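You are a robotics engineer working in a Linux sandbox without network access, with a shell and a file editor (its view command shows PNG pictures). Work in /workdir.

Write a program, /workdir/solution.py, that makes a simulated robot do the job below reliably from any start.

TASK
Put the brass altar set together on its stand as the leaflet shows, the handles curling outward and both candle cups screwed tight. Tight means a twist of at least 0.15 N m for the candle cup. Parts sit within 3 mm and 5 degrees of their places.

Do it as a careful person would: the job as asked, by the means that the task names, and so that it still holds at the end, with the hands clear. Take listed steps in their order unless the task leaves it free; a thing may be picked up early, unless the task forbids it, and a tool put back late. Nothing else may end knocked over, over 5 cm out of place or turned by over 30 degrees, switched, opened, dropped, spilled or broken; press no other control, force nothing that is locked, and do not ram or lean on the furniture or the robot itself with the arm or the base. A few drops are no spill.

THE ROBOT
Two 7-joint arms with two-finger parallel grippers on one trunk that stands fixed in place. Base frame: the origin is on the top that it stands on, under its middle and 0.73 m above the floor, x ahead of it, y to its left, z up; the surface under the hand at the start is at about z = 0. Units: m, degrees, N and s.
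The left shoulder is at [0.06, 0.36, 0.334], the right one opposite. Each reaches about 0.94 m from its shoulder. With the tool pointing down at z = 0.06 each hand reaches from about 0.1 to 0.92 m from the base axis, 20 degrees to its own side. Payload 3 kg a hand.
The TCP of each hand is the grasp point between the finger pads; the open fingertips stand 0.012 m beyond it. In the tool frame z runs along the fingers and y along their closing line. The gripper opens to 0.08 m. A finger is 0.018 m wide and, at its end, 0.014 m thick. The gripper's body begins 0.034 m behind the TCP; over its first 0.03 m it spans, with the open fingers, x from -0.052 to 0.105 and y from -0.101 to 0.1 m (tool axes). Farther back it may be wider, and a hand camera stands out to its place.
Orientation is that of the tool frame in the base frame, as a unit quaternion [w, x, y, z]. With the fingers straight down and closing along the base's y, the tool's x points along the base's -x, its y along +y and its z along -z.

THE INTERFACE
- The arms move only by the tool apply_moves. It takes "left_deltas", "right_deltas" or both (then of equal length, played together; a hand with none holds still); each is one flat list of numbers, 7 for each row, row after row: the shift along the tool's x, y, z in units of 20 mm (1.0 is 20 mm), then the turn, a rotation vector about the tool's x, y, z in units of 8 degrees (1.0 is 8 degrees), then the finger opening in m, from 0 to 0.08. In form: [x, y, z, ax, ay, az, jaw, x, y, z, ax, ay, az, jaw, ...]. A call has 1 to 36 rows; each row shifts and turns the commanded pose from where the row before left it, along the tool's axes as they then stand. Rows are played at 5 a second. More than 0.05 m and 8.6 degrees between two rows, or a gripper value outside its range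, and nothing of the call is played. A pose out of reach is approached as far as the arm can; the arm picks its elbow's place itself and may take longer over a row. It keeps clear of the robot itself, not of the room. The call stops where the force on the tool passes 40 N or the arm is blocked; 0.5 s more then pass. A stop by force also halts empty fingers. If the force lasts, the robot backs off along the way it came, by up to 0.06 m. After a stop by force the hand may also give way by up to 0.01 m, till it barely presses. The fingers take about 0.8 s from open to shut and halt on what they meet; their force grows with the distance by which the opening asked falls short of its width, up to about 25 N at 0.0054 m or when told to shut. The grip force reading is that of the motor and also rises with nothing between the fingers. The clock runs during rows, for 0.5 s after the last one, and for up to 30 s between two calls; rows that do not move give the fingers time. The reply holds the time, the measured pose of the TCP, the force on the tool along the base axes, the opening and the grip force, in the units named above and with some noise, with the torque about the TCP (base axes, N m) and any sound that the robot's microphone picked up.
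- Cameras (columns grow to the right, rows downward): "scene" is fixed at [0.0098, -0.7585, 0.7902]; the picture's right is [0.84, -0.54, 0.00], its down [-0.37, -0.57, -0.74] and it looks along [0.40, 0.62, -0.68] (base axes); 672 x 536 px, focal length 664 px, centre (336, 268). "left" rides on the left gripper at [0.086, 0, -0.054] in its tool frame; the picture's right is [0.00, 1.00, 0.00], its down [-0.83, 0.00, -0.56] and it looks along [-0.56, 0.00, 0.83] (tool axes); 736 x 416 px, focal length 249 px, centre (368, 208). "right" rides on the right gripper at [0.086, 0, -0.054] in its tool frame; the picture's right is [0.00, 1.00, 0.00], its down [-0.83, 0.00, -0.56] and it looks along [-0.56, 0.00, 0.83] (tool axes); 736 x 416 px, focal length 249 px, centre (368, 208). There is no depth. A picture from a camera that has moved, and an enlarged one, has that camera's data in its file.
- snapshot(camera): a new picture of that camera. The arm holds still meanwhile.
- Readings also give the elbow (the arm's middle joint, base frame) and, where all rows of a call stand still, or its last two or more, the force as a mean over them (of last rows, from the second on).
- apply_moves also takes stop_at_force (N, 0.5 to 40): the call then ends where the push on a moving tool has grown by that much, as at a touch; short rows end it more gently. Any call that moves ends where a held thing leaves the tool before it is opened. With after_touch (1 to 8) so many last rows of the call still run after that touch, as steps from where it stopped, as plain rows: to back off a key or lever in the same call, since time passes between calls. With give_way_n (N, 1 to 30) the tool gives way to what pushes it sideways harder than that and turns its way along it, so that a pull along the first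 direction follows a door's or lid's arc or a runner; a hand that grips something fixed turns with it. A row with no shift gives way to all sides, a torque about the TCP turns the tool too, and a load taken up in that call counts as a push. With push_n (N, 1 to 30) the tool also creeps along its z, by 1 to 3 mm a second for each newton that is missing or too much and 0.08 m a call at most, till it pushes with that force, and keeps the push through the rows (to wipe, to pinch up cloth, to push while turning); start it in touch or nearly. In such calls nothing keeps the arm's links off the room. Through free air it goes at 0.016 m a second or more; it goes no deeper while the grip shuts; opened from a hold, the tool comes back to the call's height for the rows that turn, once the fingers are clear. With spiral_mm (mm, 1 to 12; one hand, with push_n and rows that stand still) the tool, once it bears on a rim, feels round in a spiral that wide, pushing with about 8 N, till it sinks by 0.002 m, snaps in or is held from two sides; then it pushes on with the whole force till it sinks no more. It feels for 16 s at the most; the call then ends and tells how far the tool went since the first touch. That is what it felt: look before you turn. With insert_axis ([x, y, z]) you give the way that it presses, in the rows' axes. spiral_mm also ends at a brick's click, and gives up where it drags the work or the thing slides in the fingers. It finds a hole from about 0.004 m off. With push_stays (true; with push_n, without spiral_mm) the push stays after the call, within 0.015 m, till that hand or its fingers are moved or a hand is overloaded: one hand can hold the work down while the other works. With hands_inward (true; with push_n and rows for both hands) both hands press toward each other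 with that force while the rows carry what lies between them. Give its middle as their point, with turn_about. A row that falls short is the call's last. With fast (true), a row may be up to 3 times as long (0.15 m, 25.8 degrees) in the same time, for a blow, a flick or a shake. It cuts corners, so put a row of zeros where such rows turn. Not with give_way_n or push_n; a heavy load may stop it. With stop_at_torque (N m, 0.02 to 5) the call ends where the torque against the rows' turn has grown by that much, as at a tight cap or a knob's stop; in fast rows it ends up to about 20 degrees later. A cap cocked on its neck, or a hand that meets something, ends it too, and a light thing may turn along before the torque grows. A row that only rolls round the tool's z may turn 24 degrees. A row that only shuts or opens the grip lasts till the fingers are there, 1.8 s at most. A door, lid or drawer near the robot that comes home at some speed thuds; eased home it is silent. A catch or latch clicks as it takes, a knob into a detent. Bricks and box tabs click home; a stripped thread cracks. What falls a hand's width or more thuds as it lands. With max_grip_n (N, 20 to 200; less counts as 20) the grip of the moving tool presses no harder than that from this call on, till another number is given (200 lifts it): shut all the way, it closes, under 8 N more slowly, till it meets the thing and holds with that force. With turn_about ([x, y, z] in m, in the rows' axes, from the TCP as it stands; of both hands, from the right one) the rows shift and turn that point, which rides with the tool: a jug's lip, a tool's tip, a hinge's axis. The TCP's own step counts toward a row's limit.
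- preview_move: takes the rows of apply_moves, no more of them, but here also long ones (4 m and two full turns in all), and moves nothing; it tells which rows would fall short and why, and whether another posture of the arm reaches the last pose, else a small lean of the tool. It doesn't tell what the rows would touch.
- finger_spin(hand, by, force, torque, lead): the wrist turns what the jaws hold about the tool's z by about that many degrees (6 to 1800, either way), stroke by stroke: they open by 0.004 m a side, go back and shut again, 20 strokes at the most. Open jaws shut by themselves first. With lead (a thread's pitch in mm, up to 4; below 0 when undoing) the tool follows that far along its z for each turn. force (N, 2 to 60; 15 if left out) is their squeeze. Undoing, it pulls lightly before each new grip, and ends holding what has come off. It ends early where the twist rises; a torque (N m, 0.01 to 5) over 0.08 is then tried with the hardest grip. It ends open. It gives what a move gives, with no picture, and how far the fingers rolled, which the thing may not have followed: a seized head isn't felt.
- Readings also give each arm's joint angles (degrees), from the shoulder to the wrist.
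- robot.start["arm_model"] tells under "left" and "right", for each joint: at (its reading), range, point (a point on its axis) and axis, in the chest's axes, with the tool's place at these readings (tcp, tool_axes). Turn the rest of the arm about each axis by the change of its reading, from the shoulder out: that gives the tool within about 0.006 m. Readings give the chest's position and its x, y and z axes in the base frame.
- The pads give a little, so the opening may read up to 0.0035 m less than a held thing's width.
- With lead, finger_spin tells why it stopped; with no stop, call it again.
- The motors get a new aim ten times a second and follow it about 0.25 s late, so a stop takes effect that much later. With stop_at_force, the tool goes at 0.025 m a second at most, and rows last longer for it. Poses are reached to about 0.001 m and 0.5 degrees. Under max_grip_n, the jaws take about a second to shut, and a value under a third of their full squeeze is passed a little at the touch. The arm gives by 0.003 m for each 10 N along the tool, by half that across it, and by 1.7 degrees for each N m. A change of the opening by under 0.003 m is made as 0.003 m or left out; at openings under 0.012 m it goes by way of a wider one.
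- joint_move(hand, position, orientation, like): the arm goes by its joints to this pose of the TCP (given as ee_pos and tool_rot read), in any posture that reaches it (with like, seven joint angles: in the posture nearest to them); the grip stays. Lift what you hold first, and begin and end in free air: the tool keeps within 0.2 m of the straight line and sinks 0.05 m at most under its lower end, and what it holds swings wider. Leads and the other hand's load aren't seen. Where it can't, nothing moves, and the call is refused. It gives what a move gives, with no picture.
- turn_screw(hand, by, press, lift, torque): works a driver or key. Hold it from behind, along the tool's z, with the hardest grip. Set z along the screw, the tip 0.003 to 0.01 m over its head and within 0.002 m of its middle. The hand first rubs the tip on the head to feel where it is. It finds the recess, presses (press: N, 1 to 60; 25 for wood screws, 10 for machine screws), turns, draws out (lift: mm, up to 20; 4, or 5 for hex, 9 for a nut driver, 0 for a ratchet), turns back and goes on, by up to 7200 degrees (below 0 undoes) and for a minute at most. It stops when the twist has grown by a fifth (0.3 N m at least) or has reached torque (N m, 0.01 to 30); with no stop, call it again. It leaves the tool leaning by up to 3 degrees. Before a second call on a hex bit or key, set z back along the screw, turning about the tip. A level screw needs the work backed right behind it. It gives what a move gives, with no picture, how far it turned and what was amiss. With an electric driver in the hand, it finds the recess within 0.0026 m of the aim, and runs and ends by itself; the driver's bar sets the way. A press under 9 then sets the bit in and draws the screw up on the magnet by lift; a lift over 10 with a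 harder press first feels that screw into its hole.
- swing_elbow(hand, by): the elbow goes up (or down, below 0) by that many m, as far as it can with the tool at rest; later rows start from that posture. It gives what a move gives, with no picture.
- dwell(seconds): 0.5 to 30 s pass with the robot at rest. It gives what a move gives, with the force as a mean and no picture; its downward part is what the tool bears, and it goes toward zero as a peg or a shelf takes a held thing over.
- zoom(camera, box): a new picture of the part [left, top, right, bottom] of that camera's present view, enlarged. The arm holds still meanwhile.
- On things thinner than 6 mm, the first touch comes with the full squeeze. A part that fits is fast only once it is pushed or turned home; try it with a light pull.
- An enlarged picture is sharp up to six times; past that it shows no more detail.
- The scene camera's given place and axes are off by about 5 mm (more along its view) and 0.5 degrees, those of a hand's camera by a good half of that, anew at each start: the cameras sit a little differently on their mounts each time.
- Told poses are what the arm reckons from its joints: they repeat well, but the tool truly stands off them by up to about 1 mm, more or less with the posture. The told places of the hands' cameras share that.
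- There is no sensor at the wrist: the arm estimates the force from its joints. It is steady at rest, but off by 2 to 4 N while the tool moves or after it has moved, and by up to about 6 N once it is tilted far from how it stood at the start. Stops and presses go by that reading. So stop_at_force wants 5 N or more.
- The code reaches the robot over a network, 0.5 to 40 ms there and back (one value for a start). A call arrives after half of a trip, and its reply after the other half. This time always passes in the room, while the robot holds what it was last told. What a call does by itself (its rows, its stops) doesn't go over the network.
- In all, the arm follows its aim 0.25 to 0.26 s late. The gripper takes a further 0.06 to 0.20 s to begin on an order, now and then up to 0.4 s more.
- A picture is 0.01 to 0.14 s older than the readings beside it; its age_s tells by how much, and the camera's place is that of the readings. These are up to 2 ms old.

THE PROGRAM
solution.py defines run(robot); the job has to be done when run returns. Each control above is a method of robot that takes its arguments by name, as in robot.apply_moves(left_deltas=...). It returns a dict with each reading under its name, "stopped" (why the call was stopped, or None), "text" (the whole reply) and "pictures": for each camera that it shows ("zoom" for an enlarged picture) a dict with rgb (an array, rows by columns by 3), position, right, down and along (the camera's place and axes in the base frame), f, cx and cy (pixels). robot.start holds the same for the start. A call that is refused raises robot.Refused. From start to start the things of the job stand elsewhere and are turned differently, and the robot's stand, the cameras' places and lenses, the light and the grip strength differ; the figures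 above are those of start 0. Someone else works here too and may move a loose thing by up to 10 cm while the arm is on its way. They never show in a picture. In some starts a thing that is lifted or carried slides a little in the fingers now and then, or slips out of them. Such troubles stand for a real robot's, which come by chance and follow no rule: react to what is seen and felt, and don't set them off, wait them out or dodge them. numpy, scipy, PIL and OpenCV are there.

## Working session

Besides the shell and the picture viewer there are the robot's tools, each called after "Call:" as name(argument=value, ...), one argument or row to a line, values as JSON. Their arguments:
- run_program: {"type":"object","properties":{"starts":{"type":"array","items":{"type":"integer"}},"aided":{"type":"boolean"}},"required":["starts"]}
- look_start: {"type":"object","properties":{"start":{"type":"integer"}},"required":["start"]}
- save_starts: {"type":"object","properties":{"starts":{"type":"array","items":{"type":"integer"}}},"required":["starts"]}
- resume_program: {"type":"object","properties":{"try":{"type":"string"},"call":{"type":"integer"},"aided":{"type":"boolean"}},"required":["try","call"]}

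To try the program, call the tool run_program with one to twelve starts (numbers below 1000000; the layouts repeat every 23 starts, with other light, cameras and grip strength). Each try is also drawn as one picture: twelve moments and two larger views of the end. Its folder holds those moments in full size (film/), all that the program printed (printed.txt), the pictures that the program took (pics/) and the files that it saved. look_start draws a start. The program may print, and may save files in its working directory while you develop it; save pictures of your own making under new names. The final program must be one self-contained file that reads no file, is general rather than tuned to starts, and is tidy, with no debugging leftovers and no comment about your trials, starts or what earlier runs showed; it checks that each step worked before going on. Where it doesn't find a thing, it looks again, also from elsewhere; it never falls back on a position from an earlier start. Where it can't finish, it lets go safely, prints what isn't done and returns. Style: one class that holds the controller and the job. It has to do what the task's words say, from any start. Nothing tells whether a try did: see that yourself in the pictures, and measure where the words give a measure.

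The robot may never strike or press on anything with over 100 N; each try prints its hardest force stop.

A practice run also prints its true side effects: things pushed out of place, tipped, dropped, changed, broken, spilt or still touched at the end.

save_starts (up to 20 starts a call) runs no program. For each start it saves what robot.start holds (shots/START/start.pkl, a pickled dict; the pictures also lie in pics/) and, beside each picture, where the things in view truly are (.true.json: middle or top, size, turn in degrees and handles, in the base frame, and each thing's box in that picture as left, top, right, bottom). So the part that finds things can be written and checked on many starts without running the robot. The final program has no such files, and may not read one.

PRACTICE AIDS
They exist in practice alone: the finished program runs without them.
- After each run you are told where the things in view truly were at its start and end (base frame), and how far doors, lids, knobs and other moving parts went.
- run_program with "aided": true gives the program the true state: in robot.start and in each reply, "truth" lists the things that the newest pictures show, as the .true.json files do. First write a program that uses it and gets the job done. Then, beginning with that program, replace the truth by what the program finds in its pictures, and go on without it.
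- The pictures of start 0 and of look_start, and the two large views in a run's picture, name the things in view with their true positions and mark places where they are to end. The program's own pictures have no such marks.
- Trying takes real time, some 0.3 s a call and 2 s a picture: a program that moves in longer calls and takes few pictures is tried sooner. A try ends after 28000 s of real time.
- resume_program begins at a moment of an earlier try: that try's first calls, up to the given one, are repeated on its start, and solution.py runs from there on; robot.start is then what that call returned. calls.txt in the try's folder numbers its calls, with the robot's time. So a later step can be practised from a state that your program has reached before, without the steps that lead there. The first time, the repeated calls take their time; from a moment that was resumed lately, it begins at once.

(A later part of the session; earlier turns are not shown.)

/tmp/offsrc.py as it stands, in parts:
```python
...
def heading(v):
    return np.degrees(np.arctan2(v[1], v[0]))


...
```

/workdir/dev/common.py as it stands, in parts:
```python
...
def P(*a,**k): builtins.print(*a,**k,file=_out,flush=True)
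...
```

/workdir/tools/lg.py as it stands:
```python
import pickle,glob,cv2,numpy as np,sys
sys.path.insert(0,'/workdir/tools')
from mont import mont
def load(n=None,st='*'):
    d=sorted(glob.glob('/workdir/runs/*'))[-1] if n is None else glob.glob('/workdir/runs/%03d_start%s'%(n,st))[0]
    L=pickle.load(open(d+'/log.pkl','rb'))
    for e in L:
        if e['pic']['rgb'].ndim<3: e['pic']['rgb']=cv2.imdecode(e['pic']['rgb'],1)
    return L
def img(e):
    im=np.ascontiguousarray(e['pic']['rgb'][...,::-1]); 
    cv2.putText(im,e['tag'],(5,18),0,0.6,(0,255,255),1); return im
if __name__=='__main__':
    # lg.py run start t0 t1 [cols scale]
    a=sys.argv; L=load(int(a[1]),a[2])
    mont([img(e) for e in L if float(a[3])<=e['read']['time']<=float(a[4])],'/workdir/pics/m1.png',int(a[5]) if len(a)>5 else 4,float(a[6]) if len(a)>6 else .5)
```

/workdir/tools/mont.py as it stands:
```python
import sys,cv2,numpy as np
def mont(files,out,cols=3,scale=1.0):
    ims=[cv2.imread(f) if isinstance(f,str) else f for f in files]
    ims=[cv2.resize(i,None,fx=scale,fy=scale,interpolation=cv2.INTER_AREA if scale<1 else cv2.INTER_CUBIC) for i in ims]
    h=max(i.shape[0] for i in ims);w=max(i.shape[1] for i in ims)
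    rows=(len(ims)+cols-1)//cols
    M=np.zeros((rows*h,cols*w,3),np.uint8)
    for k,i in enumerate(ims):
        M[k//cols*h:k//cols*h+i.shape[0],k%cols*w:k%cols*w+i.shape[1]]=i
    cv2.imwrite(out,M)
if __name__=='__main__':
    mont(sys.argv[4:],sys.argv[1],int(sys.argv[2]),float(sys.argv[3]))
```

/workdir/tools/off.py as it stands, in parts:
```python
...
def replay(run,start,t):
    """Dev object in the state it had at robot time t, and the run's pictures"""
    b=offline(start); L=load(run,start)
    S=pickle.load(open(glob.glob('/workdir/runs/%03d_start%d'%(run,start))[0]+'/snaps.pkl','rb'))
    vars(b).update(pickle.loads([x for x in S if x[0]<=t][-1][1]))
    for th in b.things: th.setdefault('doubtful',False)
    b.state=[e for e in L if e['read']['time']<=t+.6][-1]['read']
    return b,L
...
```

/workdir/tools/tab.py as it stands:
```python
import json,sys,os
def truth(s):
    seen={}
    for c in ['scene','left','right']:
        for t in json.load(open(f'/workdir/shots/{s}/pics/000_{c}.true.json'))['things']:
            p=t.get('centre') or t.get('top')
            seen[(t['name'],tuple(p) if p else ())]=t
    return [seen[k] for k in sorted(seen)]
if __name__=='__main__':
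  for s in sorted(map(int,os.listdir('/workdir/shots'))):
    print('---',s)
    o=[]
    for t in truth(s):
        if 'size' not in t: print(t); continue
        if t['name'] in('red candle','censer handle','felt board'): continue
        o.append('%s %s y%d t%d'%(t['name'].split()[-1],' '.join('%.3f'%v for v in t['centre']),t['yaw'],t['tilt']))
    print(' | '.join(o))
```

```bash
cd /workdir && cat src/60_handle.py
```

```text
    # ------------------------------------------------------------ choosing grips

    def stances(self, thing, tools, widths, rise, hands=HANDS):
        """For tool poses at which a part is taken or let go: the opening, and for each hand a cost and a posture.

        The hand must be free to leave such a pose backward, and upward by the rise. The cost is infinite where it
        is not, and where the hand has failed to get there.
        """
        penalty = np.full(len(tools), np.inf)
        openings = np.zeros(len(tools))
        ways = [tools @ shift(0, 0, share * STANDOFF[2, 3]) for share in (0, 0.33, 0.67, 1)]
        ways += [shift(0, 0, share * rise) @ tools for share in (0.33, 0.67, 1)]
        for slack, extra in ((0.018, 0.0), (0.01, 0.7), (0.006, 2.0)):
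            for width in np.unique(widths):
                balls = hand_balls(min(OPEN, width + slack))
                balls[FINGER_BALLS:, 3] += 0.003
                some = np.flatnonzero((widths == width) & (tools[:, 2, 2] < 0.1) & (penalty > extra))
                gap = np.full(len(some), 0.04)
                for way in ways:
                    if len(some):
                        gap = np.minimum(gap, self.gaps(carry(way[some], balls[:, :3]), balls[:, 3], [thing]))
                        some, gap = some[gap > 0.0008], gap[gap > 0.0008]
                cost = extra + 1.5 * np.clip(1 - gap / 0.008, 0, 1) ** 2
                some, cost = some[cost < penalty[some]], cost[cost < penalty[some]]
                penalty[some], openings[some] = cost, min(OPEN, width + slack)
        found = dict(openings=openings)
        for hand in hands:
            costs, best = np.full(len(tools), np.inf), np.zeros((len(tools), 7))
            found[hand] = costs, best
            wrists = np.linalg.norm(tools[:, :3, 3] - 0.2 * tools[:, :3, 2] - self.arms[hand]["points"][1], axis=1)
            some = np.flatnonzero(np.isfinite(penalty) & (wrists < 0.85))
            index, joints = self.postures(hand, tools[some]) if len(some) else ([], [])
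            if not len(index):
                continue
            index = some[index]
            cost = penalty[index]
            for way, weight in ((ways[0], 1.0), (ways[3], 0.25), (ways[-1], 0.25)):
                near, reached = self.solve(hand, way[index], joints, rounds=6)
                gap = self.link_gaps(hand, near, alone=True)
                cost = cost + weight * (self.strain(hand, near) + 2 * np.clip(1 - gap / 0.04, 0, 1))
                cost[~reached | (gap < 0.01)] = np.inf
            order = np.argsort(-cost)
            costs[index[order]], best[index[order]] = cost[order], joints[order]
            for tool in (tool for arm, tool in self.failures if arm == hand):
                differences = np.linalg.norm((tools - tool)[:, :3], axis=1)
                costs[(differences < (0.2, 0.2, 0.2, 0.015)).all(1)] = np.inf
        return found

    def station(self, thing, pose, rise, wanted, any_heading=False):
        """A place where a part is taken or put down, with the stances of the wanted ones of its grips there."""
        grips = GRIPS[thing["kind"]]
        tools = pose @ grips["tools"]
        tools[~wanted, :3, :3] = np.eye(3)
        return dict(self.stances(thing, tools, grips["widths"], rise), pose=pose, any_heading=any_heading)

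    def best_grips(self, kind, start, end):
        """The costs, hands and numbers of the grips that serve best to bring a part from one station to another."""
        grips = GRIPS[kind]
        styles = np.unique(grips["styles"], return_inverse=True)[1]
        ranked = []
        for hand in HANDS:
            after = end[hand][0]
            if end["any_heading"]:
                after = ndimage.minimum(after, styles, np.arange(styles.max() + 1))[styles]
            total = start[hand][0] + after + grips["costs"] + 0.2 * (hand != self.working)
            ranked += [(total[i], hand, i) for i in np.argsort(total)[:3]]
        return sorted(ranked)

    def free_spots(self, thing, count):
        """Roomy points on the board, away from each other."""
        points = carry(self.board, self.grid((0.035, 0, 0), (0.11, 0.38), 0.02).reshape(-1, 3))
        room = np.full(len(points), 0.12)
        for other in self.others(thing):
            if other["kind"] not in ("board", "furniture", "leaflet", "mast", "stand"):
                local = carry(inverse(other["pose"]), points + 0.01 * Z)
                room = np.minimum(room, outside(other["kind"], local))
        reach = np.min([np.linalg.norm((points - self.arms[hand]["points"][0])[:, :2], axis=1) for hand in HANDS], 0)
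        worth = room + 0.3 * np.minimum(reach, 0.4) - 0.03 * np.linalg.norm(points - self.middle(thing), axis=1)
        worth[room < np.linalg.norm(SOLIDS[thing["kind"]]["half"][:2]) + 0.015] = -np.inf
        spots = []
        while len(spots) < count and np.isfinite(worth.max()):
            spots.append(points[worth.argmax()])
            worth[np.linalg.norm(points - spots[-1], axis=1) < 0.07] = -np.inf
        return spots

    def rests(self, thing, tilt, count):
        """Poses in which a part can be left at a tilt on free spots."""
        kind = thing["kind"]
        roll = -heading(-thing["pose"][2]) if kind == "censer" and lean(thing["pose"]) > 45 else 0
        turns = [turn(Z, angle) @ turn(Y, tilt) @ turn(Z, roll) @ shift(-SOLIDS[kind]["middle"])
                 for angle in (range(0, 360, 45) if tilt else [0])]
        return [shift(spot - lowest(kind, turned) * Z) @ turned for spot in self.free_spots(thing, count)
                for turned in turns]

    def clearing(self, thing):
        """How far a part has to rise to be clear of what is around it."""
        rises = np.array([0.06, 0.09, 0.12])
        gaps = self.gaps(self.skin(thing) + rises[:, None, None] * Z, np.zeros(1), [thing])
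        return rises[(gaps > 0.012).argmax()]

    def plan(self, thing, seat):
        """The first leg of the easiest way to bring a part to its seat, with new grips on free spots if need be:
        the station where it is, the pose where that leg ends and the grips to try; or None."""
        kind = thing["kind"]
        grips = GRIPS[kind]
        for rank in (SPARE, WEAK):
            wanted = grips["ranks"] < rank
            stations = [self.station(thing, thing["pose"], self.clearing(thing), wanted)]
            takes = np.isfinite(np.minimum(*(stations[0][hand][0] for hand in HANDS)))
            if not takes.any():
                continue
            if kind in ROUND:
                wanted = (grips["ranks"] < SPARE) | np.isin(grips["styles"], grips["styles"][takes])
            end = self.station(thing, seat, SEATS[kind][2] + 0.025, wanted, kind in ROUND)
            stages = [(0, 0, 4.5), *((tilt, 3, 20) for tilt in LAYING_TILTS[kind]), (0, 0, np.inf)]
            for tilt, count, enough in stages:
                stations += [self.station(thing, pose, 0.05, wanted, kind in ROUND or not tilt)
                             for pose in self.rests(thing, tilt, count)]
                legs = np.array([[self.best_grips(kind, a, b)[0][0] + 2.5 for b in stations] for a in stations])
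                costs = np.array([self.best_grips(kind, a, end)[0][0] for a in stations])
                direct = costs[0]
                for _ in range(2):
                    costs = np.minimum(costs, (legs + costs).min(1))
                self.note("plan", kind, rank, len(stations), "%.1f %.1f" % (direct, costs[0]))
                if costs[0] < enough:
                    after = end if direct <= costs[0] else stations[(legs[0] + costs).argmin()]
                    ranked = self.best_grips(kind, stations[0], after)
                    return stations[0], after["pose"], [way[1:] for way in ranked if np.isfinite(way[0])]
        return None

    # ------------------------------------------------------------ taking and putting down

    def skin(self, thing):
        pose = self.tool(thing["hand"]) @ thing["grip"] if thing["hand"] else thing["pose"]
        return carry(pose, SOLIDS[thing["kind"]]["skin"])

    def measure(self, thing, views, doubt):
        """The fit of a thing that stands about where it is thought to."""
        found = self.fit(thing["kind"], thing["pose"], self.prepare(views, thing), doubt)
        self.note("measure", thing["kind"], "%.2f" % found["match"], found["count"], (found["pose"] - thing["pose"])[:3, 3] * 1000, "%.1f" % apart(thing["pose"], found["pose"])[1])
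        return found

    def find_in_hand(self, thing, view):
        """The best fit of a held part that may have slid in the fingers or swung about their closing line."""
        kind, view = thing["kind"], self.prepare([view], thing)[0]
        tint = (2 * self.colour(view, kind) - 1) * (view["hidden"] == 0)
        poses = [shift(x, 0, z) @ about(PINCH, turn(Y, angle)) @ thing["grip"]
                 for x, z, angle in product((-0.007, 0, 0.007), (-0.007, 0, 0.007, 0.014), range(-120, 121, 12))]
        poses.sort(key=lambda pose: -tint[self.paint(view, kind, pose) > 0].sum())
        fits = [self.fit(kind, pose, [view], (0.003, 0.002, 0.003, 4, 8, 4), PINCH) for pose in poses[:12]]
        return max(fits, key=lambda found: found["match"] * min(found["count"], 100))

    def measure_grip(self, thing, view):
        """Measures how a part sits in the fingers, or doubts it where it isn't seen; tells whether it stayed put."""
        views = self.prepare([view], thing)
        found = self.fit(thing["kind"], thing["grip"], views, (0.001, 0.001, 0.001, 0.5, 0.3, 0.5), PINCH)
        steps = [np.eye(4)]
        if found["match"] < 0.7:
            steps += [shift(x, 0, z) for x in (-0.006, 0, 0.006) for z in (-0.006, 0, 0.006, 0.012)]
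            steps += [about(PINCH, turn(Y, angle)) for angle in (-30, -15, 15, 30)]
        if found["match"] > 0.4 and end_on(thing["kind"], thing["grip"]):
            steps = []
        for i, step in enumerate(steps):
            doubt = (0.003, 0.001, 0.003, 2, 8, 2) if i else (0.001, 0.001, 0.001, 1, 3, 1)
            other = self.fit(thing["kind"], step @ thing["grip"], views, doubt, PINCH)
            if other["match"] > max(found["match"] + (0.15 if i else 0.04), 0.65, 60 / max(other["count"], 1)):
                found = other
        if found["match"] < 0.35 and found["count"] > 60:
            found = self.find_in_hand(thing, self.photo(thing["hand"]))
            thing["doubtful"] = found["match"] < 0.55 or found["count"] < 35
        self.note("in hand", thing["kind"], "%.2f" % found["match"], found["count"], "foot", (found["pose"] - thing["grip"])[:3, 3] * 1000, Rotation.from_matrix((found["pose"] @ inverse(thing["grip"]))[:3, :3]).as_rotvec(degrees=True), "w", self.width(thing["hand"]))
        distance, angle = apart(thing["grip"], found["pose"])
        if found["match"] < 0.55 or found["count"] < 25:
            return not thing["doubtful"]
        thing["grip"] = found["pose"]
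        return distance < 0.006 and angle < 6

    def creep(self, hand, goal, offsets, force):
        """Nears a pose by way of offsets from it, making up for half of each miss; ends at a touch."""
        start = self.tool(hand)
        for offset in offsets:
            station = shift(offset) @ goal
            if self.slide(hand, station, stride=0.01, start=start, stop_at_force=force):
                return
            miss = inverse(station) @ self.tool(hand)
            self.miss = (self.tool(hand) - station)[:3, 3] * 1000
            start = station @ nudge(np.r_[miss[:3, 3], Rotation.from_matrix(miss[:3, :3]).as_rotvec()] / 2)

    def approach(self, thing, station, ways):
        """Brings open fingers around a part; gives the hand and the number of its grip, or None."""
        for hand, number in ways:
            grip = GRIPS[thing["kind"]]["tools"][number]
            joints = self.solve(hand, (thing["pose"] @ grip @ STANDOFF)[None], [station[hand][1][number]])[0][0]
            if not self.work_with(hand):
                continue
            self.set_jaw(hand, max(station["openings"][number], self.jaw[hand]))
            if self.travel(hand, joints):
                break
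            self.failures.append((hand, thing["pose"] @ grip))
        else:
            return None
        self.note("approach", thing["kind"], hand, GRIPS[thing["kind"]]["styles"][number], "open", station["openings"][number], "cost %.1f" % station[hand][0][number])
        self.set_jaw(hand, OPEN)
        found = self.measure(thing, [self.photo(hand, self.skin(thing))], (0.002, 0.002, 0.001, 0.7, 0.7, 2))
        if found["count"] > 25 and found["match"] < 0.45 or self.audit([self.photo(hand)]):
            return None
        if found["count"] > 25:
            thing["pose"] = found["pose"] if lean(thing["pose"]) else self.upright(thing, found["pose"])
        self.set_jaw(hand, station["openings"][number])
        goal = thing["pose"] @ grip
        self.creep(hand, goal, STANDOFF[2, 3] * goal[:3, 2] * np.array([[0.45], [0.2], [0]]), 10)
        self.note("at grip", self.state["stopped"], (inverse(goal) @ self.tool(hand))[:3, 3] * 1000)
        if apart(goal, self.tool(hand))[0] > 0.003:
            self.failures.append((hand, goal))
            self.slide(hand, goal @ STANDOFF, stride=0.012)
            return None
        return hand, number

    def upright(self, thing, pose):
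        """A pose with the place and the heading of the given one, and no lean."""
        middle = SOLIDS[thing["kind"]]["middle"]
        return shift(carry(pose, middle[None])[0]) @ turn(Z, heading(pose[:3, 0])) @ shift(-middle)

    def grasp(self, thing, station, ways):
        """Shuts the fingers on a part; gives the opening to let go with, or None."""
        chosen = self.approach(thing, station, ways)
        if chosen is None:
            return None
        hand, number = chosen
        width = GRIPS[thing["kind"]]["widths"][number]
        if not max(width - 0.007, 0.002) < self.set_jaw(hand, 0) < width + 0.003:
            self.show(hand, "wrong width")
            self.set_jaw(hand, station["openings"][number])
            self.slide(hand, self.tool(hand) @ STANDOFF, stride=0.012)
            return None
        thing.update(hand=hand, grip=inverse(self.tool(hand)) @ thing["pose"], width=self.width(hand), holder=None)
        self.load[hand] = thing
        return station["openings"][number]

    def take(self, thing, station, ways):
        """Grips a part and lifts it; tells whether it is held well. One that slides is put back at once."""
        rise = self.clearing(thing)
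        if self.grasp(thing, station, ways) is None:
            return False
        hand = thing["hand"]
        self.slide(hand, shift(0, 0, rise) @ self.tool(hand), stride=0.01)
        self.show(hand, "lifted")
        if self.holds_well(hand):
            self.measure_grip(thing, self.photo(hand, self.skin(thing)))
        elif self.holds(hand):
            self.lower(thing)
        return self.holds(hand)

    def slideways(self, thing):
        """The ways (as rows of moves) in which a part can slide over what it lies on, with their costs."""
        middle, skin = self.middle(thing), self.skin(thing) + 0.004 * Z
        low, high = TABLE if skin[:, 2].min() < BOARD else FELT
        found = []
        for distance, bearing, angle in product((0.04, 0.07, 0.1), range(0, 360, 30), (0, -40, 40, -80, 80)):
            step = distance * turn(Z, bearing)[:3, 0]
            way = np.array([shift(share * step) @ about(middle, turn(Z, share ** 2 * angle))
                            for share in np.linspace(0, 1, 7)])
            gaps = self.gaps(carry(way, skin), np.zeros(1), [thing])
            places = carry(inverse(self.board) @ way, middle[None])[:, 0, :2]
            margins = np.minimum(np.minimum(places - low, high - places).min(1), 0.08)
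            if gaps.min() > min(gaps[0], 0.003) - 0.0005 and margins.min() > margins[0] - 0.001:
                found.append((10 * distance + abs(angle) / 60 - 25 * margins[-1], way))
        return sorted(found, key=lambda entry: entry[0])

    def under_leaflet(self, kind, pose):
        """Tells whether a part reaches in under the leaflet, which stands like a tent."""
        return outside("leaflet", carry(inverse(self.leaflet["pose"]) @ pose, SOLIDS[kind]["skin"])).min() < -0.008

    def pull_clear(self, thing):
        """Slides a part that can't be lifted as it lies to where it can; tells whether there was a way to try."""
        kind, pose = thing["kind"], thing["pose"]
        ranks = GRIPS[kind]["ranks"]
        here = self.station(thing, pose, 0, ranks <= WEAK)
        free = np.isfinite(np.minimum(*(here[hand][0] for hand in HANDS)))
        options = []
        for cost, way in self.slideways(thing)[:60] if free.any() else ():
            there = self.station(thing, way[-1] @ pose, 0.06, ranks < SPARE)
            cost += self.best_grips(kind, there, there)[0][0]
            if np.isfinite(cost) and not self.under_leaflet(kind, way[-1] @ pose):
                stations = [self.station(thing, move @ pose, 0, free) for move in way[2::2]]
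                worst = {hand: [np.max([station[hand][0] for station in stations], 0)] for hand in HANDS}
                ranked = [entry for entry in self.best_grips(kind, here, {**there, **worst}) if np.isfinite(entry[0])]
                options += [(cost + ranked[0][0], way, ranked)] if ranked else []
            if len(options) > 5:
                break
        if not options:
            return False
        _, way, ranked = min(options, key=lambda option: option[0])
        self.note("pull", kind, len(options), (carry(way[-1], self.middle(thing)[None])[0] - self.middle(thing)) * 1000, "%.0f" % heading(way[-1][:3, 0]))
        opening = self.grasp(thing, here, [entry[1:] for entry in ranked])
        if opening is not None:
            hand = thing["hand"]
            stations = way @ self.tool(hand)
            for start, goal in zip(stations, stations[1:]):
                if self.slide(hand, goal, stride=0.005, start=start, stop_at_force=18) or not self.holds(hand):
                    break
            self.show(hand, "pulled %s" % ((self.tool(hand) - stations[-1])[:3, 3] * 1000))
            if self.holds(hand):
                self.let_go(thing, opening)
        return True

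    def holds(self, hand):
        """Tells whether the hand still has its part; one that has slipped out is forgotten."""
        if self.load[hand] is not None and self.width(hand) < 0.002:
            self.note("LOST", self.load[hand]["kind"])
            self.forget(self.load[hand])
            self.load[hand] = None
        return self.load[hand] is not None

    def holds_well(self, hand):
        """Tells whether the hand still has its part by about the place where it took it."""
        thing = self.load[hand]
        return self.holds(hand) and abs(self.width(hand) - thing["width"]) < 0.005 and not thing["doubtful"]

    def carry_to(self, thing, goal, rise, any_heading):
        """Brings a held part over its place; gives the place as it is headed there and the opening to let go with."""
        hand = thing["hand"]
        aligned = heading(inverse(thing["grip"])[:3, 1]) - 90
        goals = np.array([goal @ turn(Z, angle - aligned) for angle in FINE] if any_heading else [goal])
        tools = goals @ inverse(thing["grip"])
        found = self.stances(thing, tools, np.full(len(tools), self.width(hand) + 0.002), rise, [hand])
        costs, joints = found[hand]
        costs = costs + np.abs(joints - self.joints(hand)).sum(1) / 600
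        self.note("carry", "%.1f" % costs.min())
        for i in np.argsort(costs)[:min(4, np.isfinite(costs).sum())]:
            above = self.solve(hand, (shift(0, 0, rise) @ tools[i])[None], [joints[i]])[0][0]
            arrived = self.holds_well(hand) and self.travel(hand, above)
            if not self.holds_well(hand):
                break
            if arrived:
                return goals[i], found["openings"][i]
            self.failures.append((hand, tools[i]))
        return None, None

    def let_go(self, thing, opening):
        hand = thing["hand"]
        thing.update(pose=self.tool(hand) @ thing["grip"], hand=None, grip=None)
        self.load[hand] = None
        self.set_jaw(hand, opening)
        self.slide(hand, self.tool(hand) @ STANDOFF, stride=0.012)

    def set_down(self, thing, pose):
        """Leaves a held part in a pose on the board; tells whether it did."""
        hand = thing["hand"]
        for _ in range(3):
            goal, opening = self.carry_to(thing, pose, 0.05, thing["kind"] in ROUND or not lean(pose))
            if goal is None:
                return False
            if self.measure_grip(thing, self.photo(hand, self.skin(thing))):
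                tool = goal @ inverse(thing["grip"])
                self.creep(hand, tool, np.outer((0.008, -0.004), Z), 7)
                self.show(hand, "set down %s" % ((self.tool(hand) - tool)[:3, 3] * 1000))
                if self.holds(hand):
                    self.let_go(thing, opening)
                    return True
        return False

    def lower(self, thing):
        """Lowers a held part straight down till it or the hand is on the board, and lets go."""
        hand = thing["hand"]
        balls = hand_balls(self.width(hand))
        height = (carry(self.tool(hand), balls[:, :3])[:, 2] - balls[:, 3]).min() - BOARD - 0.002
        self.slide(hand, shift(0, 0, -height) @ self.tool(hand), stride=0.005, stop_at_force=6)
        self.show(hand, "lowered")
        if self.holds(hand):
            self.let_go(thing, min(OPEN, max(self.width(hand), thing["width"]) + 0.015))
            thing.update(pose=shift(0, 0, BOARD - lowest(thing["kind"], thing["pose"])) @ thing["pose"], doubtful=True)

    def over_felt(self, thing):
        """Brings a held part over a free spot of the board; tells whether it is there."""
        hand = thing["hand"]
        over = self.tool(hand)
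        goals = [shift(spot - over[:3, 3] + (0, 0, height)) @ over for spot in self.free_spots(thing, 4)
                 for height in (0.15, 0.22)]
        return bool(goals) and self.reach(hand, goals) is not None and self.holds(hand)

    def put_aside(self, thing, first=()):
        """Leaves a held part on the board: as planned, else as it can, else as it hangs."""
        hand = thing["hand"]
        poses = [*first, *(pose for tilt in LAYING_TILTS[thing["kind"]] for pose in self.rests(thing, tilt, 4))]
        if not any(self.holds_well(hand) and self.set_down(thing, pose) for pose in poses) and self.holds(hand):
            self.over_felt(thing)
            if self.holds(hand):
                self.lower(thing)
```

```bash
cd /workdir && cat src/30_arm.py; cat tools/off.py; cat /tmp/t8.py
```

```text
class AltarSet:
    """The controller of the two arms and the job that they do."""

    def __init__(self, robot):
        self.robot = robot
        self.state = robot.start
        self.jaw = {hand: OPEN for hand in HANDS}
        self.offsets = {hand: [] for hand in HANDS}
        self.mount = {hand: MOUNT.copy() for hand in HANDS}
        self.load = {hand: None for hand in HANDS}
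        self.rng = np.random.default_rng(0)
        self.things, self.lost, self.failures, self.alarms = [], [], [], []
        self.bumps = 0
        self.board = self.leaflet = self.stand = None
        self.working = None
        self.arms = {}
        for hand in HANDS:
            model = robot.start["arm_model"][hand]
            chest = np.array(robot.start["chest position"])
            tool = shift(chest + model["tcp"])
            tool[:3, :3] = Rotation.from_matrix(np.transpose(model["tool_axes"])).as_matrix()
            self.arms[hand] = dict(at=np.array(model["at"]), limits=np.array(model["range"]).T, tool=tool,
                                   points=chest + model["point"], axes=unit(model["axis"]))

    def add(self, kind, pose):
        """Notes a thing. While a hand holds it, its grip is its pose in that hand's tool frame; once it sits on
        the stand, its side is 1 for the left, -1 for the right or 0."""
        thing = dict(kind=kind, pose=pose, hand=None, grip=None, side=None, holder=None, doubtful=False)
        self.things.append(thing)
        if kind in HOLDERS and lean(pose) < 15 and pose[2, 3] < 2 * BOARD:
            thing["holder"] = self.add(HOLDERS[kind], pose)
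        return thing

    def forget(self, thing):
        self.things = self.others(thing, thing["holder"])

    def others(self, *things):
        return [other for other in self.things if not any(other is thing for thing in things)]

    @staticmethod
    def middle(thing):
        return carry(thing["pose"], SOLIDS[thing["kind"]]["middle"][None])[0]

    # ------------------------------------------------------------ kinematics

    def forward(self, hand, joints):
        """Tool poses, joint points and joint axes for a stack of postures."""
        arm = self.arms[hand]
        angles = np.radians(np.atleast_2d(joints) - arm["at"])
        pose = np.tile(np.eye(4), (len(angles), 1, 1))
        link = pose.copy()
        points, axes = np.zeros((2, len(angles), 7, 3))
        for i, (point, axis) in enumerate(zip(arm["points"], arm["axes"])):
            points[:, i] = pose[:, :3, :3] @ point + pose[:, :3, 3]
            axes[:, i] = pose[:, :3, :3] @ axis
            cross = np.cross(np.eye(3), axis)
            angle = angles[:, i, None, None]
            link[:, :3, :3] = np.eye(3) + np.sin(angle) * cross + (1 - np.cos(angle)) * (cross @ cross)
            link[:, :3, 3] = point - link[:, :3, :3] @ point
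            pose = pose @ link
        return pose @ arm["tool"], points, axes

    def solve(self, hand, goals, joints, relax=0.0, rounds=30, swing=0.0):
        """Postures near the given ones that reach the goals, and which of them do.

        Relaxing draws the joints away from their limits and the elbow toward a swing.
        """
        low, high = self.arms[hand]["limits"]
        joints = np.array(joints, float)
        for i in range(rounds + 1):
            tool, points, axes = self.forward(hand, joints)
            spin = Rotation.from_matrix(goals[:, :3, :3] @ np.swapaxes(tool[:, :3, :3], 1, 2)).as_rotvec()
            error = np.c_[goals[:, :3, 3] - tool[:, :3, 3], 0.3 * spin]
            if i == rounds:
                return joints, np.linalg.norm(error, axis=1) < 5e-4
            across = np.concatenate([np.cross(axes, tool[:, None, :3, 3] - points), 0.3 * axes], 2)
            jacobian = np.swapaxes(across, 1, 2)
            wish = np.zeros_like(joints)
            if relax and i < rounds - 6:
                wish = np.clip(low + 30 - joints, 0, 30) - np.clip(joints - high + 30, 0, 30)
                wish[:, 2] -= 0.25 * (joints[:, 2] - swing)
                wish[:, 4] -= 0.1 * (joints[:, 4] + swing)
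                wish = np.radians(relax * wish)
            rest = error - (jacobian @ wish[..., None])[..., 0]
            step = wish + (across @ np.linalg.solve(jacobian @ across + 2e-4 * np.eye(6), rest[..., None]))[..., 0]
            step /= np.maximum(1, np.abs(step).max(1, keepdims=True) / 0.45)
            joints = np.clip(joints + np.degrees(step), low + 2, high - 2)

    def strain(self, hand, joints):
        """How awkward postures are: near a limit, folded, stretched or with the elbow far to the side."""
        low, high = self.arms[hand]["limits"]
        room = np.minimum(joints - low, high - joints)
        cost = (np.clip(1 - room / 25, 0, 1) ** 2).sum(-1) * 3 + np.clip((45 - joints[..., 3]) / 20, 0, 5) ** 2
        cost += (joints[..., 2] / 100) ** 2 + (joints[..., 4] / 150) ** 2
        return np.where(room.min(-1) < 5, np.inf, cost)

    def postures(self, hand, goals):
        """Several postures for each goal, with the number of the goal that each belongs to."""
        arm = self.arms[hand]
        low, high = arm["limits"]
        offset = goals[:, :3, 3] - 0.2 * goals[:, :3, 2] - arm["points"][0]
        bearing = np.degrees(np.arctan2(offset[:, 1], offset[:, 0])) * arm["axes"][0, 2]
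        seeds = np.array([(0, 0, 0, 135, 0, 45, 0), (45, 10, -45, 135, 60, 60, 0), (-45, 10, 45, 135, -60, 60, 0),
                          (45, 10, -45, 135, -60, 60, 0), (-45, 10, 45, 135, 60, 60, 0),
                          (50, 45, -60, 110, 50, 60, 0), (-50, 45, 60, 110, -50, 60, 0)], float)
        swing = np.tile((0, 0, 0, 0, 0, -60, 60), len(goals))
        index = np.repeat(np.arange(len(goals)), len(seeds))
        joints = np.tile(seeds, (len(goals), 1))
        joints[:, 0] += bearing[index]
        for _ in range(2):
            tool, _, axes = self.forward(hand, joints)
            rest = np.swapaxes(tool[:, :3, :3], 1, 2) @ goals[index, :3, :3]
            roll = np.degrees(np.arctan2(rest[:, 1, 0] - rest[:, 0, 1], rest[:, 0, 0] + rest[:, 1, 1]))
            start = (low[6] + high[6]) / 2 - 180
            joints[:, 6] = (joints[:, 6] + roll * np.sign((axes[:, 6] * tool[:, :3, 2]).sum(1)) - start) % 360 + start
            joints, reached = self.solve(hand, goals[index], joints, relax=0.5, rounds=16, swing=swing)
        keep = reached & np.isfinite(self.strain(hand, joints))
        return index[keep], joints[keep]

    # ------------------------------------------------------------ clearance

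    def arm_balls(self, hand, joints):
        """Centres and radii of balls that fill the arm from the shoulder to the wrist, and the tool poses."""
        tool, points, axes = self.forward(hand, joints)
        shoulder, upper, elbow, wrist = (points[:, i] for i in (1, 2, 3, 5))
        forearm = axes[:, 4] * ((wrist - elbow) * axes[:, 4]).sum(1, keepdims=True)
        balls = [(shoulder + t * (upper - shoulder), 0.07) for t in (0, 0.3, 0.6, 0.85)]
        balls += [(elbow + s * axes[:, 3], 0.065) for s in (-0.055, 0.055)]
        balls += [(wrist - t * forearm, 0.062) for t in (0.8, 0.6)]
        balls += [(wrist - 0.35 * forearm + s * axes[:, 5], 0.045) for s in (-0.06, 0.06)]
        balls += [(wrist + s * axes[:, 5], 0.06) for s in (-0.075, 0, 0.075)]
        return np.stack([b[0] for b in balls], 1), np.array([b[1] for b in balls]), tool

    def gaps(self, centres, radii, without=()):
        """The least gap, up to 0.04, between each set of balls and the table with the things on it."""
        flat = centres.reshape(-1, 3)
        sizes = np.broadcast_to(radii, centres.shape[:-1]).ravel()
        gap = np.minimum(flat[:, 2] - sizes, 0.04)
        low, high = flat.min(0) - sizes.max() - 0.04, flat.max(0) + sizes.max() + 0.04
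        for thing in self.others(*without):
            pose, solid = thing["pose"], SOLIDS[thing["kind"]]
            middle, extent = self.middle(thing), np.abs(pose[:3, :3]) @ solid["half"]
            if thing["hand"] or (middle - extent > high).any() or (middle + extent < low).any():
                continue
            local = (flat - pose[:3, 3]) @ pose[:3, :3]
            near = np.flatnonzero((np.abs(local - solid["middle"]) - solid["half"]).max(1) - sizes < gap)
            if len(near):
                gap[near] = np.minimum(gap[near], outside(thing["kind"], local[near]) - sizes[near])
        return gap.reshape(centres.shape[:-1]).min(-1)

    def link_gaps(self, hand, joints, alone=False):
        """The least gap between the arm and the room, itself, both columns and, unless alone, the other arm."""
        centres, radii, tool = self.arm_balls(hand, joints)
        gap = self.gaps(centres[:, 2:], radii[2:])
        own = hand_balls(OPEN)
        own = own[(own[:, 3] > 0.015) | (np.arange(len(own)) % 7 == 0)]
        ends = np.concatenate([centres[:, 8:], carry(tool, own[:, :3])], 1)
        end_radii = np.r_[radii[8:], own[:, 3]]
        other = HANDS[hand == "left"]
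        mine, my_radii = np.concatenate([centres[:, 4:8], ends], 1), np.r_[radii[4:8], end_radii]
        for arm, balls, sizes, shoulder in ((hand, ends, end_radii, 0.1), (other, mine, my_radii, 0.15)):
            offset = balls - self.arms[arm]["points"][1]
            gap = np.minimum(gap, (np.linalg.norm(offset, axis=-1) - sizes).min(1) - shoulder)
            offset[..., 2] = np.maximum(offset[..., 2], 0)
            gap = np.minimum(gap, (np.linalg.norm(offset, axis=-1) - sizes).min(1) - 0.098)
        upper = np.linalg.norm(ends[:, 5:, None] - centres[:, None, 1:4], axis=-1).min(2) - end_radii[5:] - 0.065
        gap = np.minimum(gap, upper.min(1))
        if alone:
            return gap
        theirs, their_radii, their_tool = self.arm_balls(other, self.joints(other))
        theirs = np.r_[theirs[0], carry(their_tool[0], np.array([(0, 0, -0.05), (0, 0, -0.17)]))]
        their_radii = np.r_[their_radii, 0.125, 0.1] + 0.015
        between = np.linalg.norm(mine[:, :, None] - theirs, axis=-1) - their_radii - my_radii[:, None]
        return np.minimum(gap, between.min((1, 2)))

    def free_gaps(self, hand, joints):
        """The least gap of the whole arm, the hand and what it holds."""
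        balls = hand_balls(self.jaw[hand])
        if self.load[hand] is not None:
            skin = carry(self.load[hand]["grip"], SOLIDS[self.load[hand]["kind"]]["skin"])
            balls = np.r_[balls, np.c_[skin, np.zeros(len(skin))]]
        tool = self.forward(hand, joints)[0]
        return np.minimum(self.gaps(carry(tool, balls[:, :3]), balls[:, 3]), self.link_gaps(hand, joints))

    # ------------------------------------------------------------ moving

    def call(self, control, **arguments):
        reply = getattr(self.robot, control)(**arguments)
        if "left_ee_pos" in reply:
            self.state = reply
        return reply

    def joints(self, hand):
        return np.array(self.state[hand + "_joint angles"])

    def width(self, hand):
        return self.state[hand + "_grip_width"]

    def tool(self, hand):
        pose = shift(self.state[hand + "_ee_pos"])
        pose[:3, :3] = Rotation.from_quat(np.roll(self.state[hand + "_tool_rot"], -1)).as_matrix()
        return pose

    def play(self, hand, rows, **options):
        """Plays rows of (shift, rotation vector in radians) in the tool's axes; tells why they stopped."""
        for first in range(0, len(rows), 36):
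            flat = [float(v) for row in rows[first:first + 36]
                    for v in (*(row[:3] / 0.02), *(np.degrees(row[3:]) / 8), self.jaw[hand])]
            stopped = self.call("apply_moves", **{hand + "_deltas": flat}, **options)["stopped"]
            if stopped:
                return stopped
        return None

    def slide(self, hand, goal, stride=0.02, start=None, **options):
        """Moves the tool along a straight line; tells why it stopped."""
        move = inverse(self.tool(hand) if start is None else start) @ goal
        spin = Rotation.from_matrix(move[:3, :3]).as_rotvec()
        count = int(max(np.linalg.norm(move[:3, 3]) / stride, np.linalg.norm(spin) / 0.11)) + 1
        rows = [np.r_[Rotation.from_rotvec(-spin * i / count).apply(move[:3, 3]), spin] / count for i in range(count)]
        return self.play(hand, rows, **options)

    def set_jaw(self, hand, opening):
        """Opens or shuts the fingers; gives the width that they come to."""
        self.jaw[hand] = float(np.clip(opening, 0, OPEN))
        self.play(hand, [np.zeros(6)])
        return self.width(hand)

    def route(self, hand, goal):
        """Postures that lead from the present one to the goal with nothing in the way, or None."""
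        start = self.joints(hand)
        ends = self.free_gaps(hand, np.array([start, goal]))

        def clear(*stations):
            path = np.concatenate([np.linspace(a, b, int(np.abs(b - a).max() / 2.5) + 2)
                                   for a, b in zip(stations, stations[1:])])
            need = np.full(len(path), 0.025)
            for end, gap in zip((start, goal), ends):
                need = np.minimum(need, min(gap, 0.025) - 0.003 + 0.0012 * np.abs(path - end).max(1))
            return all((self.free_gaps(hand, path[i::4]) >= need[i::4]).all() for i in range(min(4, len(path))))

        if clear(start, goal):
            return [goal]
        low, high = self.arms[hand]["limits"]
        pair = np.array([start, goal])
        for rise in (0.05, 0.1, 0.17, 0.25):
            above, reached = self.solve(hand, shift(0, 0, rise) @ self.forward(hand, pair)[0], pair, relax=0.2)
            for stations in ([above[0]], [above[1]], list(above)):
                if reached.all() and clear(start, *stations, goal):
                    return stations + [goal]
        for attempt in range(120):
            via = np.where(self.rng.random(7) < 0.5, pair.mean(0), pair[self.rng.integers(2)])
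            via = np.clip(via + self.rng.normal(0, 10 + attempt / 4, 7) - (0, 15, 0, 15, 0, 0, 0), low + 8, high - 8)
            if self.free_gaps(hand, via)[0] > 0.03 and clear(start, via, goal):
                return [via, goal]
        return None

    def travel(self, hand, goal):
        """Takes the arm to a posture through free air; tells whether it got there."""
        stations = self.route(hand, goal)
        if stations is None:
            return False
        for station in stations:
            start = self.joints(hand)
            count = int((np.abs(station - start) / (35, 30, 35, 30, 45, 45, 90)).max()) + 1
            for joints in np.linspace(start, station, count + 1)[1:]:
                pose = self.forward(hand, joints)[0][0]
                try:
                    reply = self.call("joint_move", hand=hand, position=pose[:3, 3].tolist(),
                                      orientation=np.roll(Rotation.from_matrix(pose[:3, :3]).as_quat(), 1).tolist(),
                                      like=joints.tolist())
                except self.robot.Refused as refusal:
                    self.note("travel refused:", refusal)
                    return False
                if reply["stopped"]:
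                    self.note("travel stopped:", reply["stopped"])
                    self.bumps += "left the tool" not in reply["stopped"]
                    return False
        return True

    def reach(self, hand, goals, costs=None):
        """Goes to the easiest of some tool poses in free air; gives its number or None."""
        goals = np.array(goals)
        index, joints = self.postures(hand, goals)
        if not len(index):
            return None
        cost = self.strain(hand, joints) + np.abs(joints - self.joints(hand)).sum(1) / 300
        cost += 0 if costs is None else np.asarray(costs)[index]
        cost[self.free_gaps(hand, joints) < 0.02] = np.inf
        for i in np.argsort(cost)[:4]:
            if np.isfinite(cost[i]) and self.travel(hand, joints[i]):
                return index[i]
        return None

    def work_with(self, hand):
        """Parks the other arm; tells whether it is out of the way."""
        other = HANDS[hand == "left"]
        side = 1 if other == "left" else -1
        rests = [shift(0.27, side * 0.62, height) @ turn(Z, side * 50) @ DOWN for height in (0.5, 0.56)]
        if min(apart(self.tool(other), rest)[0] for rest in rests) > 0.02 and self.reach(other, rests, (0, 1)) is None:
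            return False
        self.working = hand
        return True
import sys,pickle,types,os,glob,time
sys.path.insert(0,'/workdir/tools')
from tab import truth
os.chdir('/tmp')
src=''.join(open(f).read() for f in sorted(glob.glob('/workdir/src/*.py')) if '99_' not in f)+open('/workdir/dev/common.py').read()
open('/tmp/offsrc.py','w').write(src)
exec(compile(src,'/tmp/offsrc.py','exec'))
def P(*a,**k): print(*a,**k)
def offline(s):
    d=pickle.load(open(f'/workdir/shots/{s%23}/start.pkl','rb')); d['truth']=[t for t in truth(s%23) if 'size' in t]
    return Dev(types.SimpleNamespace(start=d))
from lg import load
from mont import mont
def mkview(b,e):
    b.state=e['read']; b.tag=e['tag']; return b.view_of(e['cam'],e['pic'])
def overlay(b,view,th,size=0.06,px=240):
    uv,d=b.project(view,b.middle(th)); k=px/(2*size*view['f']/d)
    M=np.array([[k,0,px/2-k*uv[0]],[0,k,px/2-k*uv[1]]])
    im=np.ascontiguousarray(view['rgb'][...,::-1]).clip(0,255).astype(np.uint8)
    if 'blind' in view: im[view['blind']>0]//=2
    im=cv2.warpAffine(im,M,(px,px),flags=cv2.INTER_CUBIC)
    v=b.prepare([view],th)[0]; p,n=b.outline(v,th['kind'],th['pose'])
    if len(p)<3: return im
    uv,d=b.project(v,carry(th['pose'],p)); o,c=b.edges(v,th['kind'],uv,n,3)
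    for a,nn,oo,cc in zip(uv,n,o,c):
        f=lambda q:((M[:,:2]@q+M[:,2])*8).round().astype(int).tolist()
        cv2.circle(im,f(a),8,(255,255,0) if cc>.3 else (0,0,255),-1,cv2.LINE_AA,3)
        if cc>.3: cv2.line(im,f(a),f(a+nn*oo),(255,0,255),1,cv2.LINE_AA,3)
    return im
def replay(run,start,t):
    """Dev object in the state it had at robot time t, and the run's pictures"""
    b=offline(start); L=load(run,start)
    S=pickle.load(open(glob.glob('/workdir/runs/%03d_start%d'%(run,start))[0]+'/snaps.pkl','rb'))
    vars(b).update(pickle.loads([x for x in S if x[0]<=t][-1][1]))
    for th in b.things: th.setdefault('doubtful',False)
    b.state=[e for e in L if e['read']['time']<=t+.6][-1]['read']
    return b,L
def between(b,L,t0,t1):
    st=b.state; V=[mkview(b,e) for e in L if t0<=e['read']['time']<=t1]; b.state=st; return V
exec(open('/workdir/tools/off.py').read())
b,L=replay(41,113,44); b.note=lambda *a:0
V=[v for v in between(b,L,18,45.5) if v['f']>260 and v['hand']=='right']; P(len(V), b.stand['pose'][:3,3], heading(b.stand['pose'][:3,0]))
pr=b.prepare(V,b.stand); pose=b.stand['pose']; M=np.eye(4); ims=[]
for it in range(4):
    f=b.fit('stand',pose,[dict(v,pose=v['pose']@M) for v in pr],(0.01,0.01,0.003,.3,.3,3),reach=.006,calibrate=True)
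    pose=f['pose']; M=M@f['mount']
    P('%.2f'%f['match'],f['count'],pose[:3,3]*1000,M[:3,3]*1000,Rotation.from_matrix(M[:3,:3]).as_rotvec(degrees=True))
    if it==0: ims=[overlay(b,dict(v,pose=v['pose']@M),dict(b.stand,pose=pose),.18,520) for v in V]
mont(ims,'/workdir/pics/m1.png',3,1)
```

```bash
cd /workdir && cat > /tmp/t9.py <<'E'
exec(open('/workdir/tools/off.py').read())
np.set_printoptions(precision=2,suppress=True,linewidth=160)
b,L=replay(41,113,44); b.note=lambda *a:0
for e in L:
    if e['read']['time']<70: P(e['read']['time'],e['cam'],round(e['pic']['f']),e['pic'].get('age_s'),np.array(e['read'][e['cam']+'_ee_pos'])*1000, (np.array(e['pic']['position'])-np.array(e['read'][e['cam']+'_ee_pos']))*1000)
P([ (t['kind'],t['pose'][:3,3]*1000,heading(t['pose'][:3,0])) for t in b.things])
E
python3 /tmp/t9.py; grep -n "calibrated" runs/041_start113/out.txt; cat /tmp/t7.py; grep -i -A3 "stand" runs/041_start113/printed.txt | head; ls runs/041_start113; cat dev/common.py | head -80
```

```text
10.5 left 249 0.034 [407.8  80.  368.3] [-43.7   1.8  92.2]
13.1 left 249 0.026 [408.5 419.7 368. ] [-43.9   0.8  92. ]
19.4 right 249 0.026 [408.  -79.4 367.9] [-45.9  -0.7  92.1]
22.3 right 249 0.04 [ 407.6 -420.   368. ] [-45.   -1.2  92.4]
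27.8 right 249 0.052 [365.8 149.2 241. ] [-45.1  -0.6  92.7]
27.8 right 419 0.049 [365.8 149.2 241. ] [-45.1  -0.6  92.7]
30.5 right 249 0.044 [441.7 149.8 209.8] [ -2.1  -0.7 102.4]
30.5 right 433 0.05 [441.7 149.8 209.8] [ -2.1  -0.7 102.3]
35.7 right 249 0.031 [242.1 149.8 222.5] [-92.1  -1.3  46. ]
35.7 right 488 0.027 [242.1 149.8 222.5] [-92.2  -1.5  45.7]
39.9 right 249 0.042 [331.3  75.9 229.3] [ -1.1 -87.9  53.9]
39.9 right 249 0.025 [331.3  75.9 229.3] [ -1.1 -87.9  53.9]
45.1 right 249 0.036 [356.4 218.8 229.5] [28.6 80.4 53.9]
45.1 right 280 0.053 [356.4 218.8 229.5] [28.5 80.5 54. ]
52.2 right 249 0.028 [ 450.5 -211.1  260. ] [-45.4  -0.5  92.2]
53.9 right 249 0.038 [ 367.2 -210.6  256.8] [-74.8  -0.8  70.8]
56.6 right 249 0.036 [ 385.1 -120.2  240.9] [-30.5  80.6  54.1]
65.0 right 249 0.052 [ 496.8 -210.5  248.9] [80.7 -1.4 61.4]
[('mast', array([0., 0., 0.]), np.float64(0.0)), ('unknown', array([286.07, 148.54, 162.  ]), np.float64(0.3536738753318787)), ('board', array([336.07, 148.85,  12.  ]), np.float64(0.3536738753318787)), ('furniture', array([336.07, 148.85,  12.  ]), np.float64(0.3536738753318787)), ('leaflet', array([641.1 , 144.74,   0.  ]), np.float64(0.3536738753318787)), ('stand', array([331.36, 149.82,  13.31]), np.float64(0.09183010105085991)), ('plinth', array([331.36, 149.82,  13.31]), np.float64(0.09183010105085991))]
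1:[45 41] calibrated right 5 0.82 [0.333 0.146 0.012] [ 0.16   5.516 -2.018]
2:[95 83] calibrated left 5 0.91 [0.335 0.145 0.012] [-5.041  1.443  1.159]
exec(open('/workdir/tools/off.py').read())
import re
out=[]
for d in sorted(glob.glob('/workdir/runs/03[468]_*')+glob.glob('/workdir/runs/041_*')):
    S=pickle.load(open(d+'/snaps.pkl','rb')); m=pickle.loads(S[len(S)//2][1])['mount']
    txt=open(d+'/out.txt').read(); c=re.findall(r'calibrated (\w+) (\d) ([\d.]+)',txt)
    row=d[-12:].replace('start','')
    for h in HANDS:
        D=inverse(MOUNT)@m[h]; row+=' | %s %s %s'%([x[1:] for x in c if x[0]==h][-1][1],(D[:3,3]*1000).round(1),Rotation.from_matrix(D[:3,:3]).as_rotvec(degrees=True).round(2))
    P(row)
calls.txt
film
film.png
log.pkl
out.txt
pics
printed.txt
snaps.pkl
solution.py

import pickle, time, builtins
_out=open('out.txt','w')
def P(*a,**k): builtins.print(*a,**k,file=_out,flush=True)
np.set_printoptions(precision=3,suppress=True,linewidth=200)
def dirn(az,el):
    a,e=np.radians([az,el]); return np.array([np.cos(a)*np.cos(e),np.sin(a)*np.cos(e),-np.sin(e)])
class Dev(AltarSet):
    def __init__(s,robot):
        s.snaps=[]; s.log=[]; s.tag=''; s.truth=robot.start.get('truth'); s.t0=time.time()
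        pics=robot.start.setdefault('pictures',{})
        for h in HANDS:
            if h not in pics: pics[h]=robot.snapshot(camera=h)['pictures'][h]
        super().__init__(robot)
    def note(s,*a): s.tag=' '.join(map(str,a[:2]))[:20]; P('[%.0f %.0f]'%(s.state['time'],time.time()-s.t0),*a)
    def call(s,control,**k):
        s.snaps.append((s.state['time'],pickle.dumps({a:v for a,v in vars(s).items() if a not in('robot','state','log','snaps','t0','truth','arms','survey','loose')})))
        r=super().call(control,**k)
        if r.get('truth'):
            s.truth=r['truth']
        if r.get('pictures'):
            for c,p in r['pictures'].items():
                s.log.append(dict(pic=dict(p,rgb=cv2.imencode('.jpg',p['rgb'],[1,95,cv2.IMWRITE_JPEG_SAMPLING_FACTOR,cv2.IMWRITE_JPEG_SAMPLING_FACTOR_444])[1]),cam=k.get('camera'),tag='%.0f %s'%(s.state['time'],s.tag),truth=r.get('truth'),read={a:v for a,v in s.state.items() if a not in('pictures','truth','text')}))
        return r
    def show(s,h,tag=''):
        r=s.state; T=s.tool(h)
        s.note(tag,h,T[:3,3],'F',r[h+'_force'],'w',r[h+'_grip_width'],'q',s.joints(h).round(0).astype(int),(r['stopped'] or '')[:90])
    def true(s,name,side=0):
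        c=[t for t in s.truth if name in t['name']]
        c.sort(key=lambda t:-side*t['centre'][1]); return c[0]
    def zoomat(s,h,Pt,size,tag=''):
        s.tag=tag
        d=carry(inverse(s.tool(h)@MOUNT),np.array([Pt]))[0]
        u=368+248.8*d[0]/d[2]; v=208+248.8*d[1]/d[2]; hh=min(248.8*size/d[2]/2,208); w=hh*736/416
        u=np.clip(u,w,736-w); v=np.clip(v,hh,416-hh)
        return s.call('zoom',camera=h,box=[int(u-w),int(v-hh),int(u+w),int(v+hh)])['pictures']['zoom']
    def snap(s,h,tag=''):
        s.tag=tag; return s.call('snapshot',camera=h)['pictures'][h]
    def aimed(s,Pt,az,el,dist,roll=0):
        d=dirn(az,el); r=dirn(az+90,0); C=shift(np.array(Pt)-d*dist); C[:3,:3]=np.c_[r,np.cross(d,r),d]
        return C@turn(Z,roll)@inverse(MOUNT)
    def restore(s,n,start=None):
        import glob
        S=pickle.load(open(glob.glob('/workdir/runs/%03d_'%n+('*' if start is None else 'start%d'%start))[0]+'/snaps.pkl','rb'))
        t,d=[x for x in S if x[0]<=s.state['time']+.02][-1]
        vars(s).update(pickle.loads(d)); s.note('restored',t)
    def shot_truth(s,n):
        import json
        s.truth=[t for c in('scene','left','right') for t in json.load(open(f'/workdir/shots/{n%23}/pics/000_{c}.true.json'))['things'] if 'size' in t]
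    def true_room(s):
        seen=set()
        for t in s.truth:
            k=kindof(t); key=(t['name'],tuple(t.get('centre',())))
            if key in seen: continue
            seen.add(key)
            if 'leaflet' in t['name']: s.leaflet=s.add('leaflet',shift(t['centre'][0],t['centre'][1],0)@turn(Z,t['yaw']+90))
            if not k: continue
            th=s.add(k,tpose(t))
            if k=='stand':
                s.stand=th; s.board=th['pose'].copy()
                for o in('board','furniture'): s.add(o,s.board)
        s.add('mast',np.eye(4))
    def of(s,kind,side=0):
        return max((t for t in s.things if t['kind']==kind),key=lambda t:side*t['pose'][1,3])
def kindof(t): return {k:k for k in('stand','censer','lid','stem','pan','cup','candle','handle')}.get(t['name'].split()[-1])
def tpose(t):
    k=kindof(t); c=np.array(t['centre'])
    H=dict(censer=.103,lid=.055,stem=.066,pan=.018,cup=.036,candle=.075,handle=.07,stand=.146)[k]
    if k=='stand': return shift(c[0],c[1],.012)
    if k=='censer': R=turn(Z,t['yaw']+90) if t['tilt']<10 else turn(Y,t['tilt'])
    elif k=='handle': return shift(c)@turn(Z,t['yaw']-90)@shift(0,-.007,-.035)
    else: R=turn(Z,t['yaw'])@turn(Y,t['tilt'])
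    return shift(c)@R@shift(0,0,-H/2)
def run(robot):
    b=Dev(robot)
    try: job(b)
    finally:
        pickle.dump(b.log,open('log.pkl','wb'))
        b.call('dwell',seconds=.5); pickle.dump(b.snaps,open('snaps.pkl','wb'))
```

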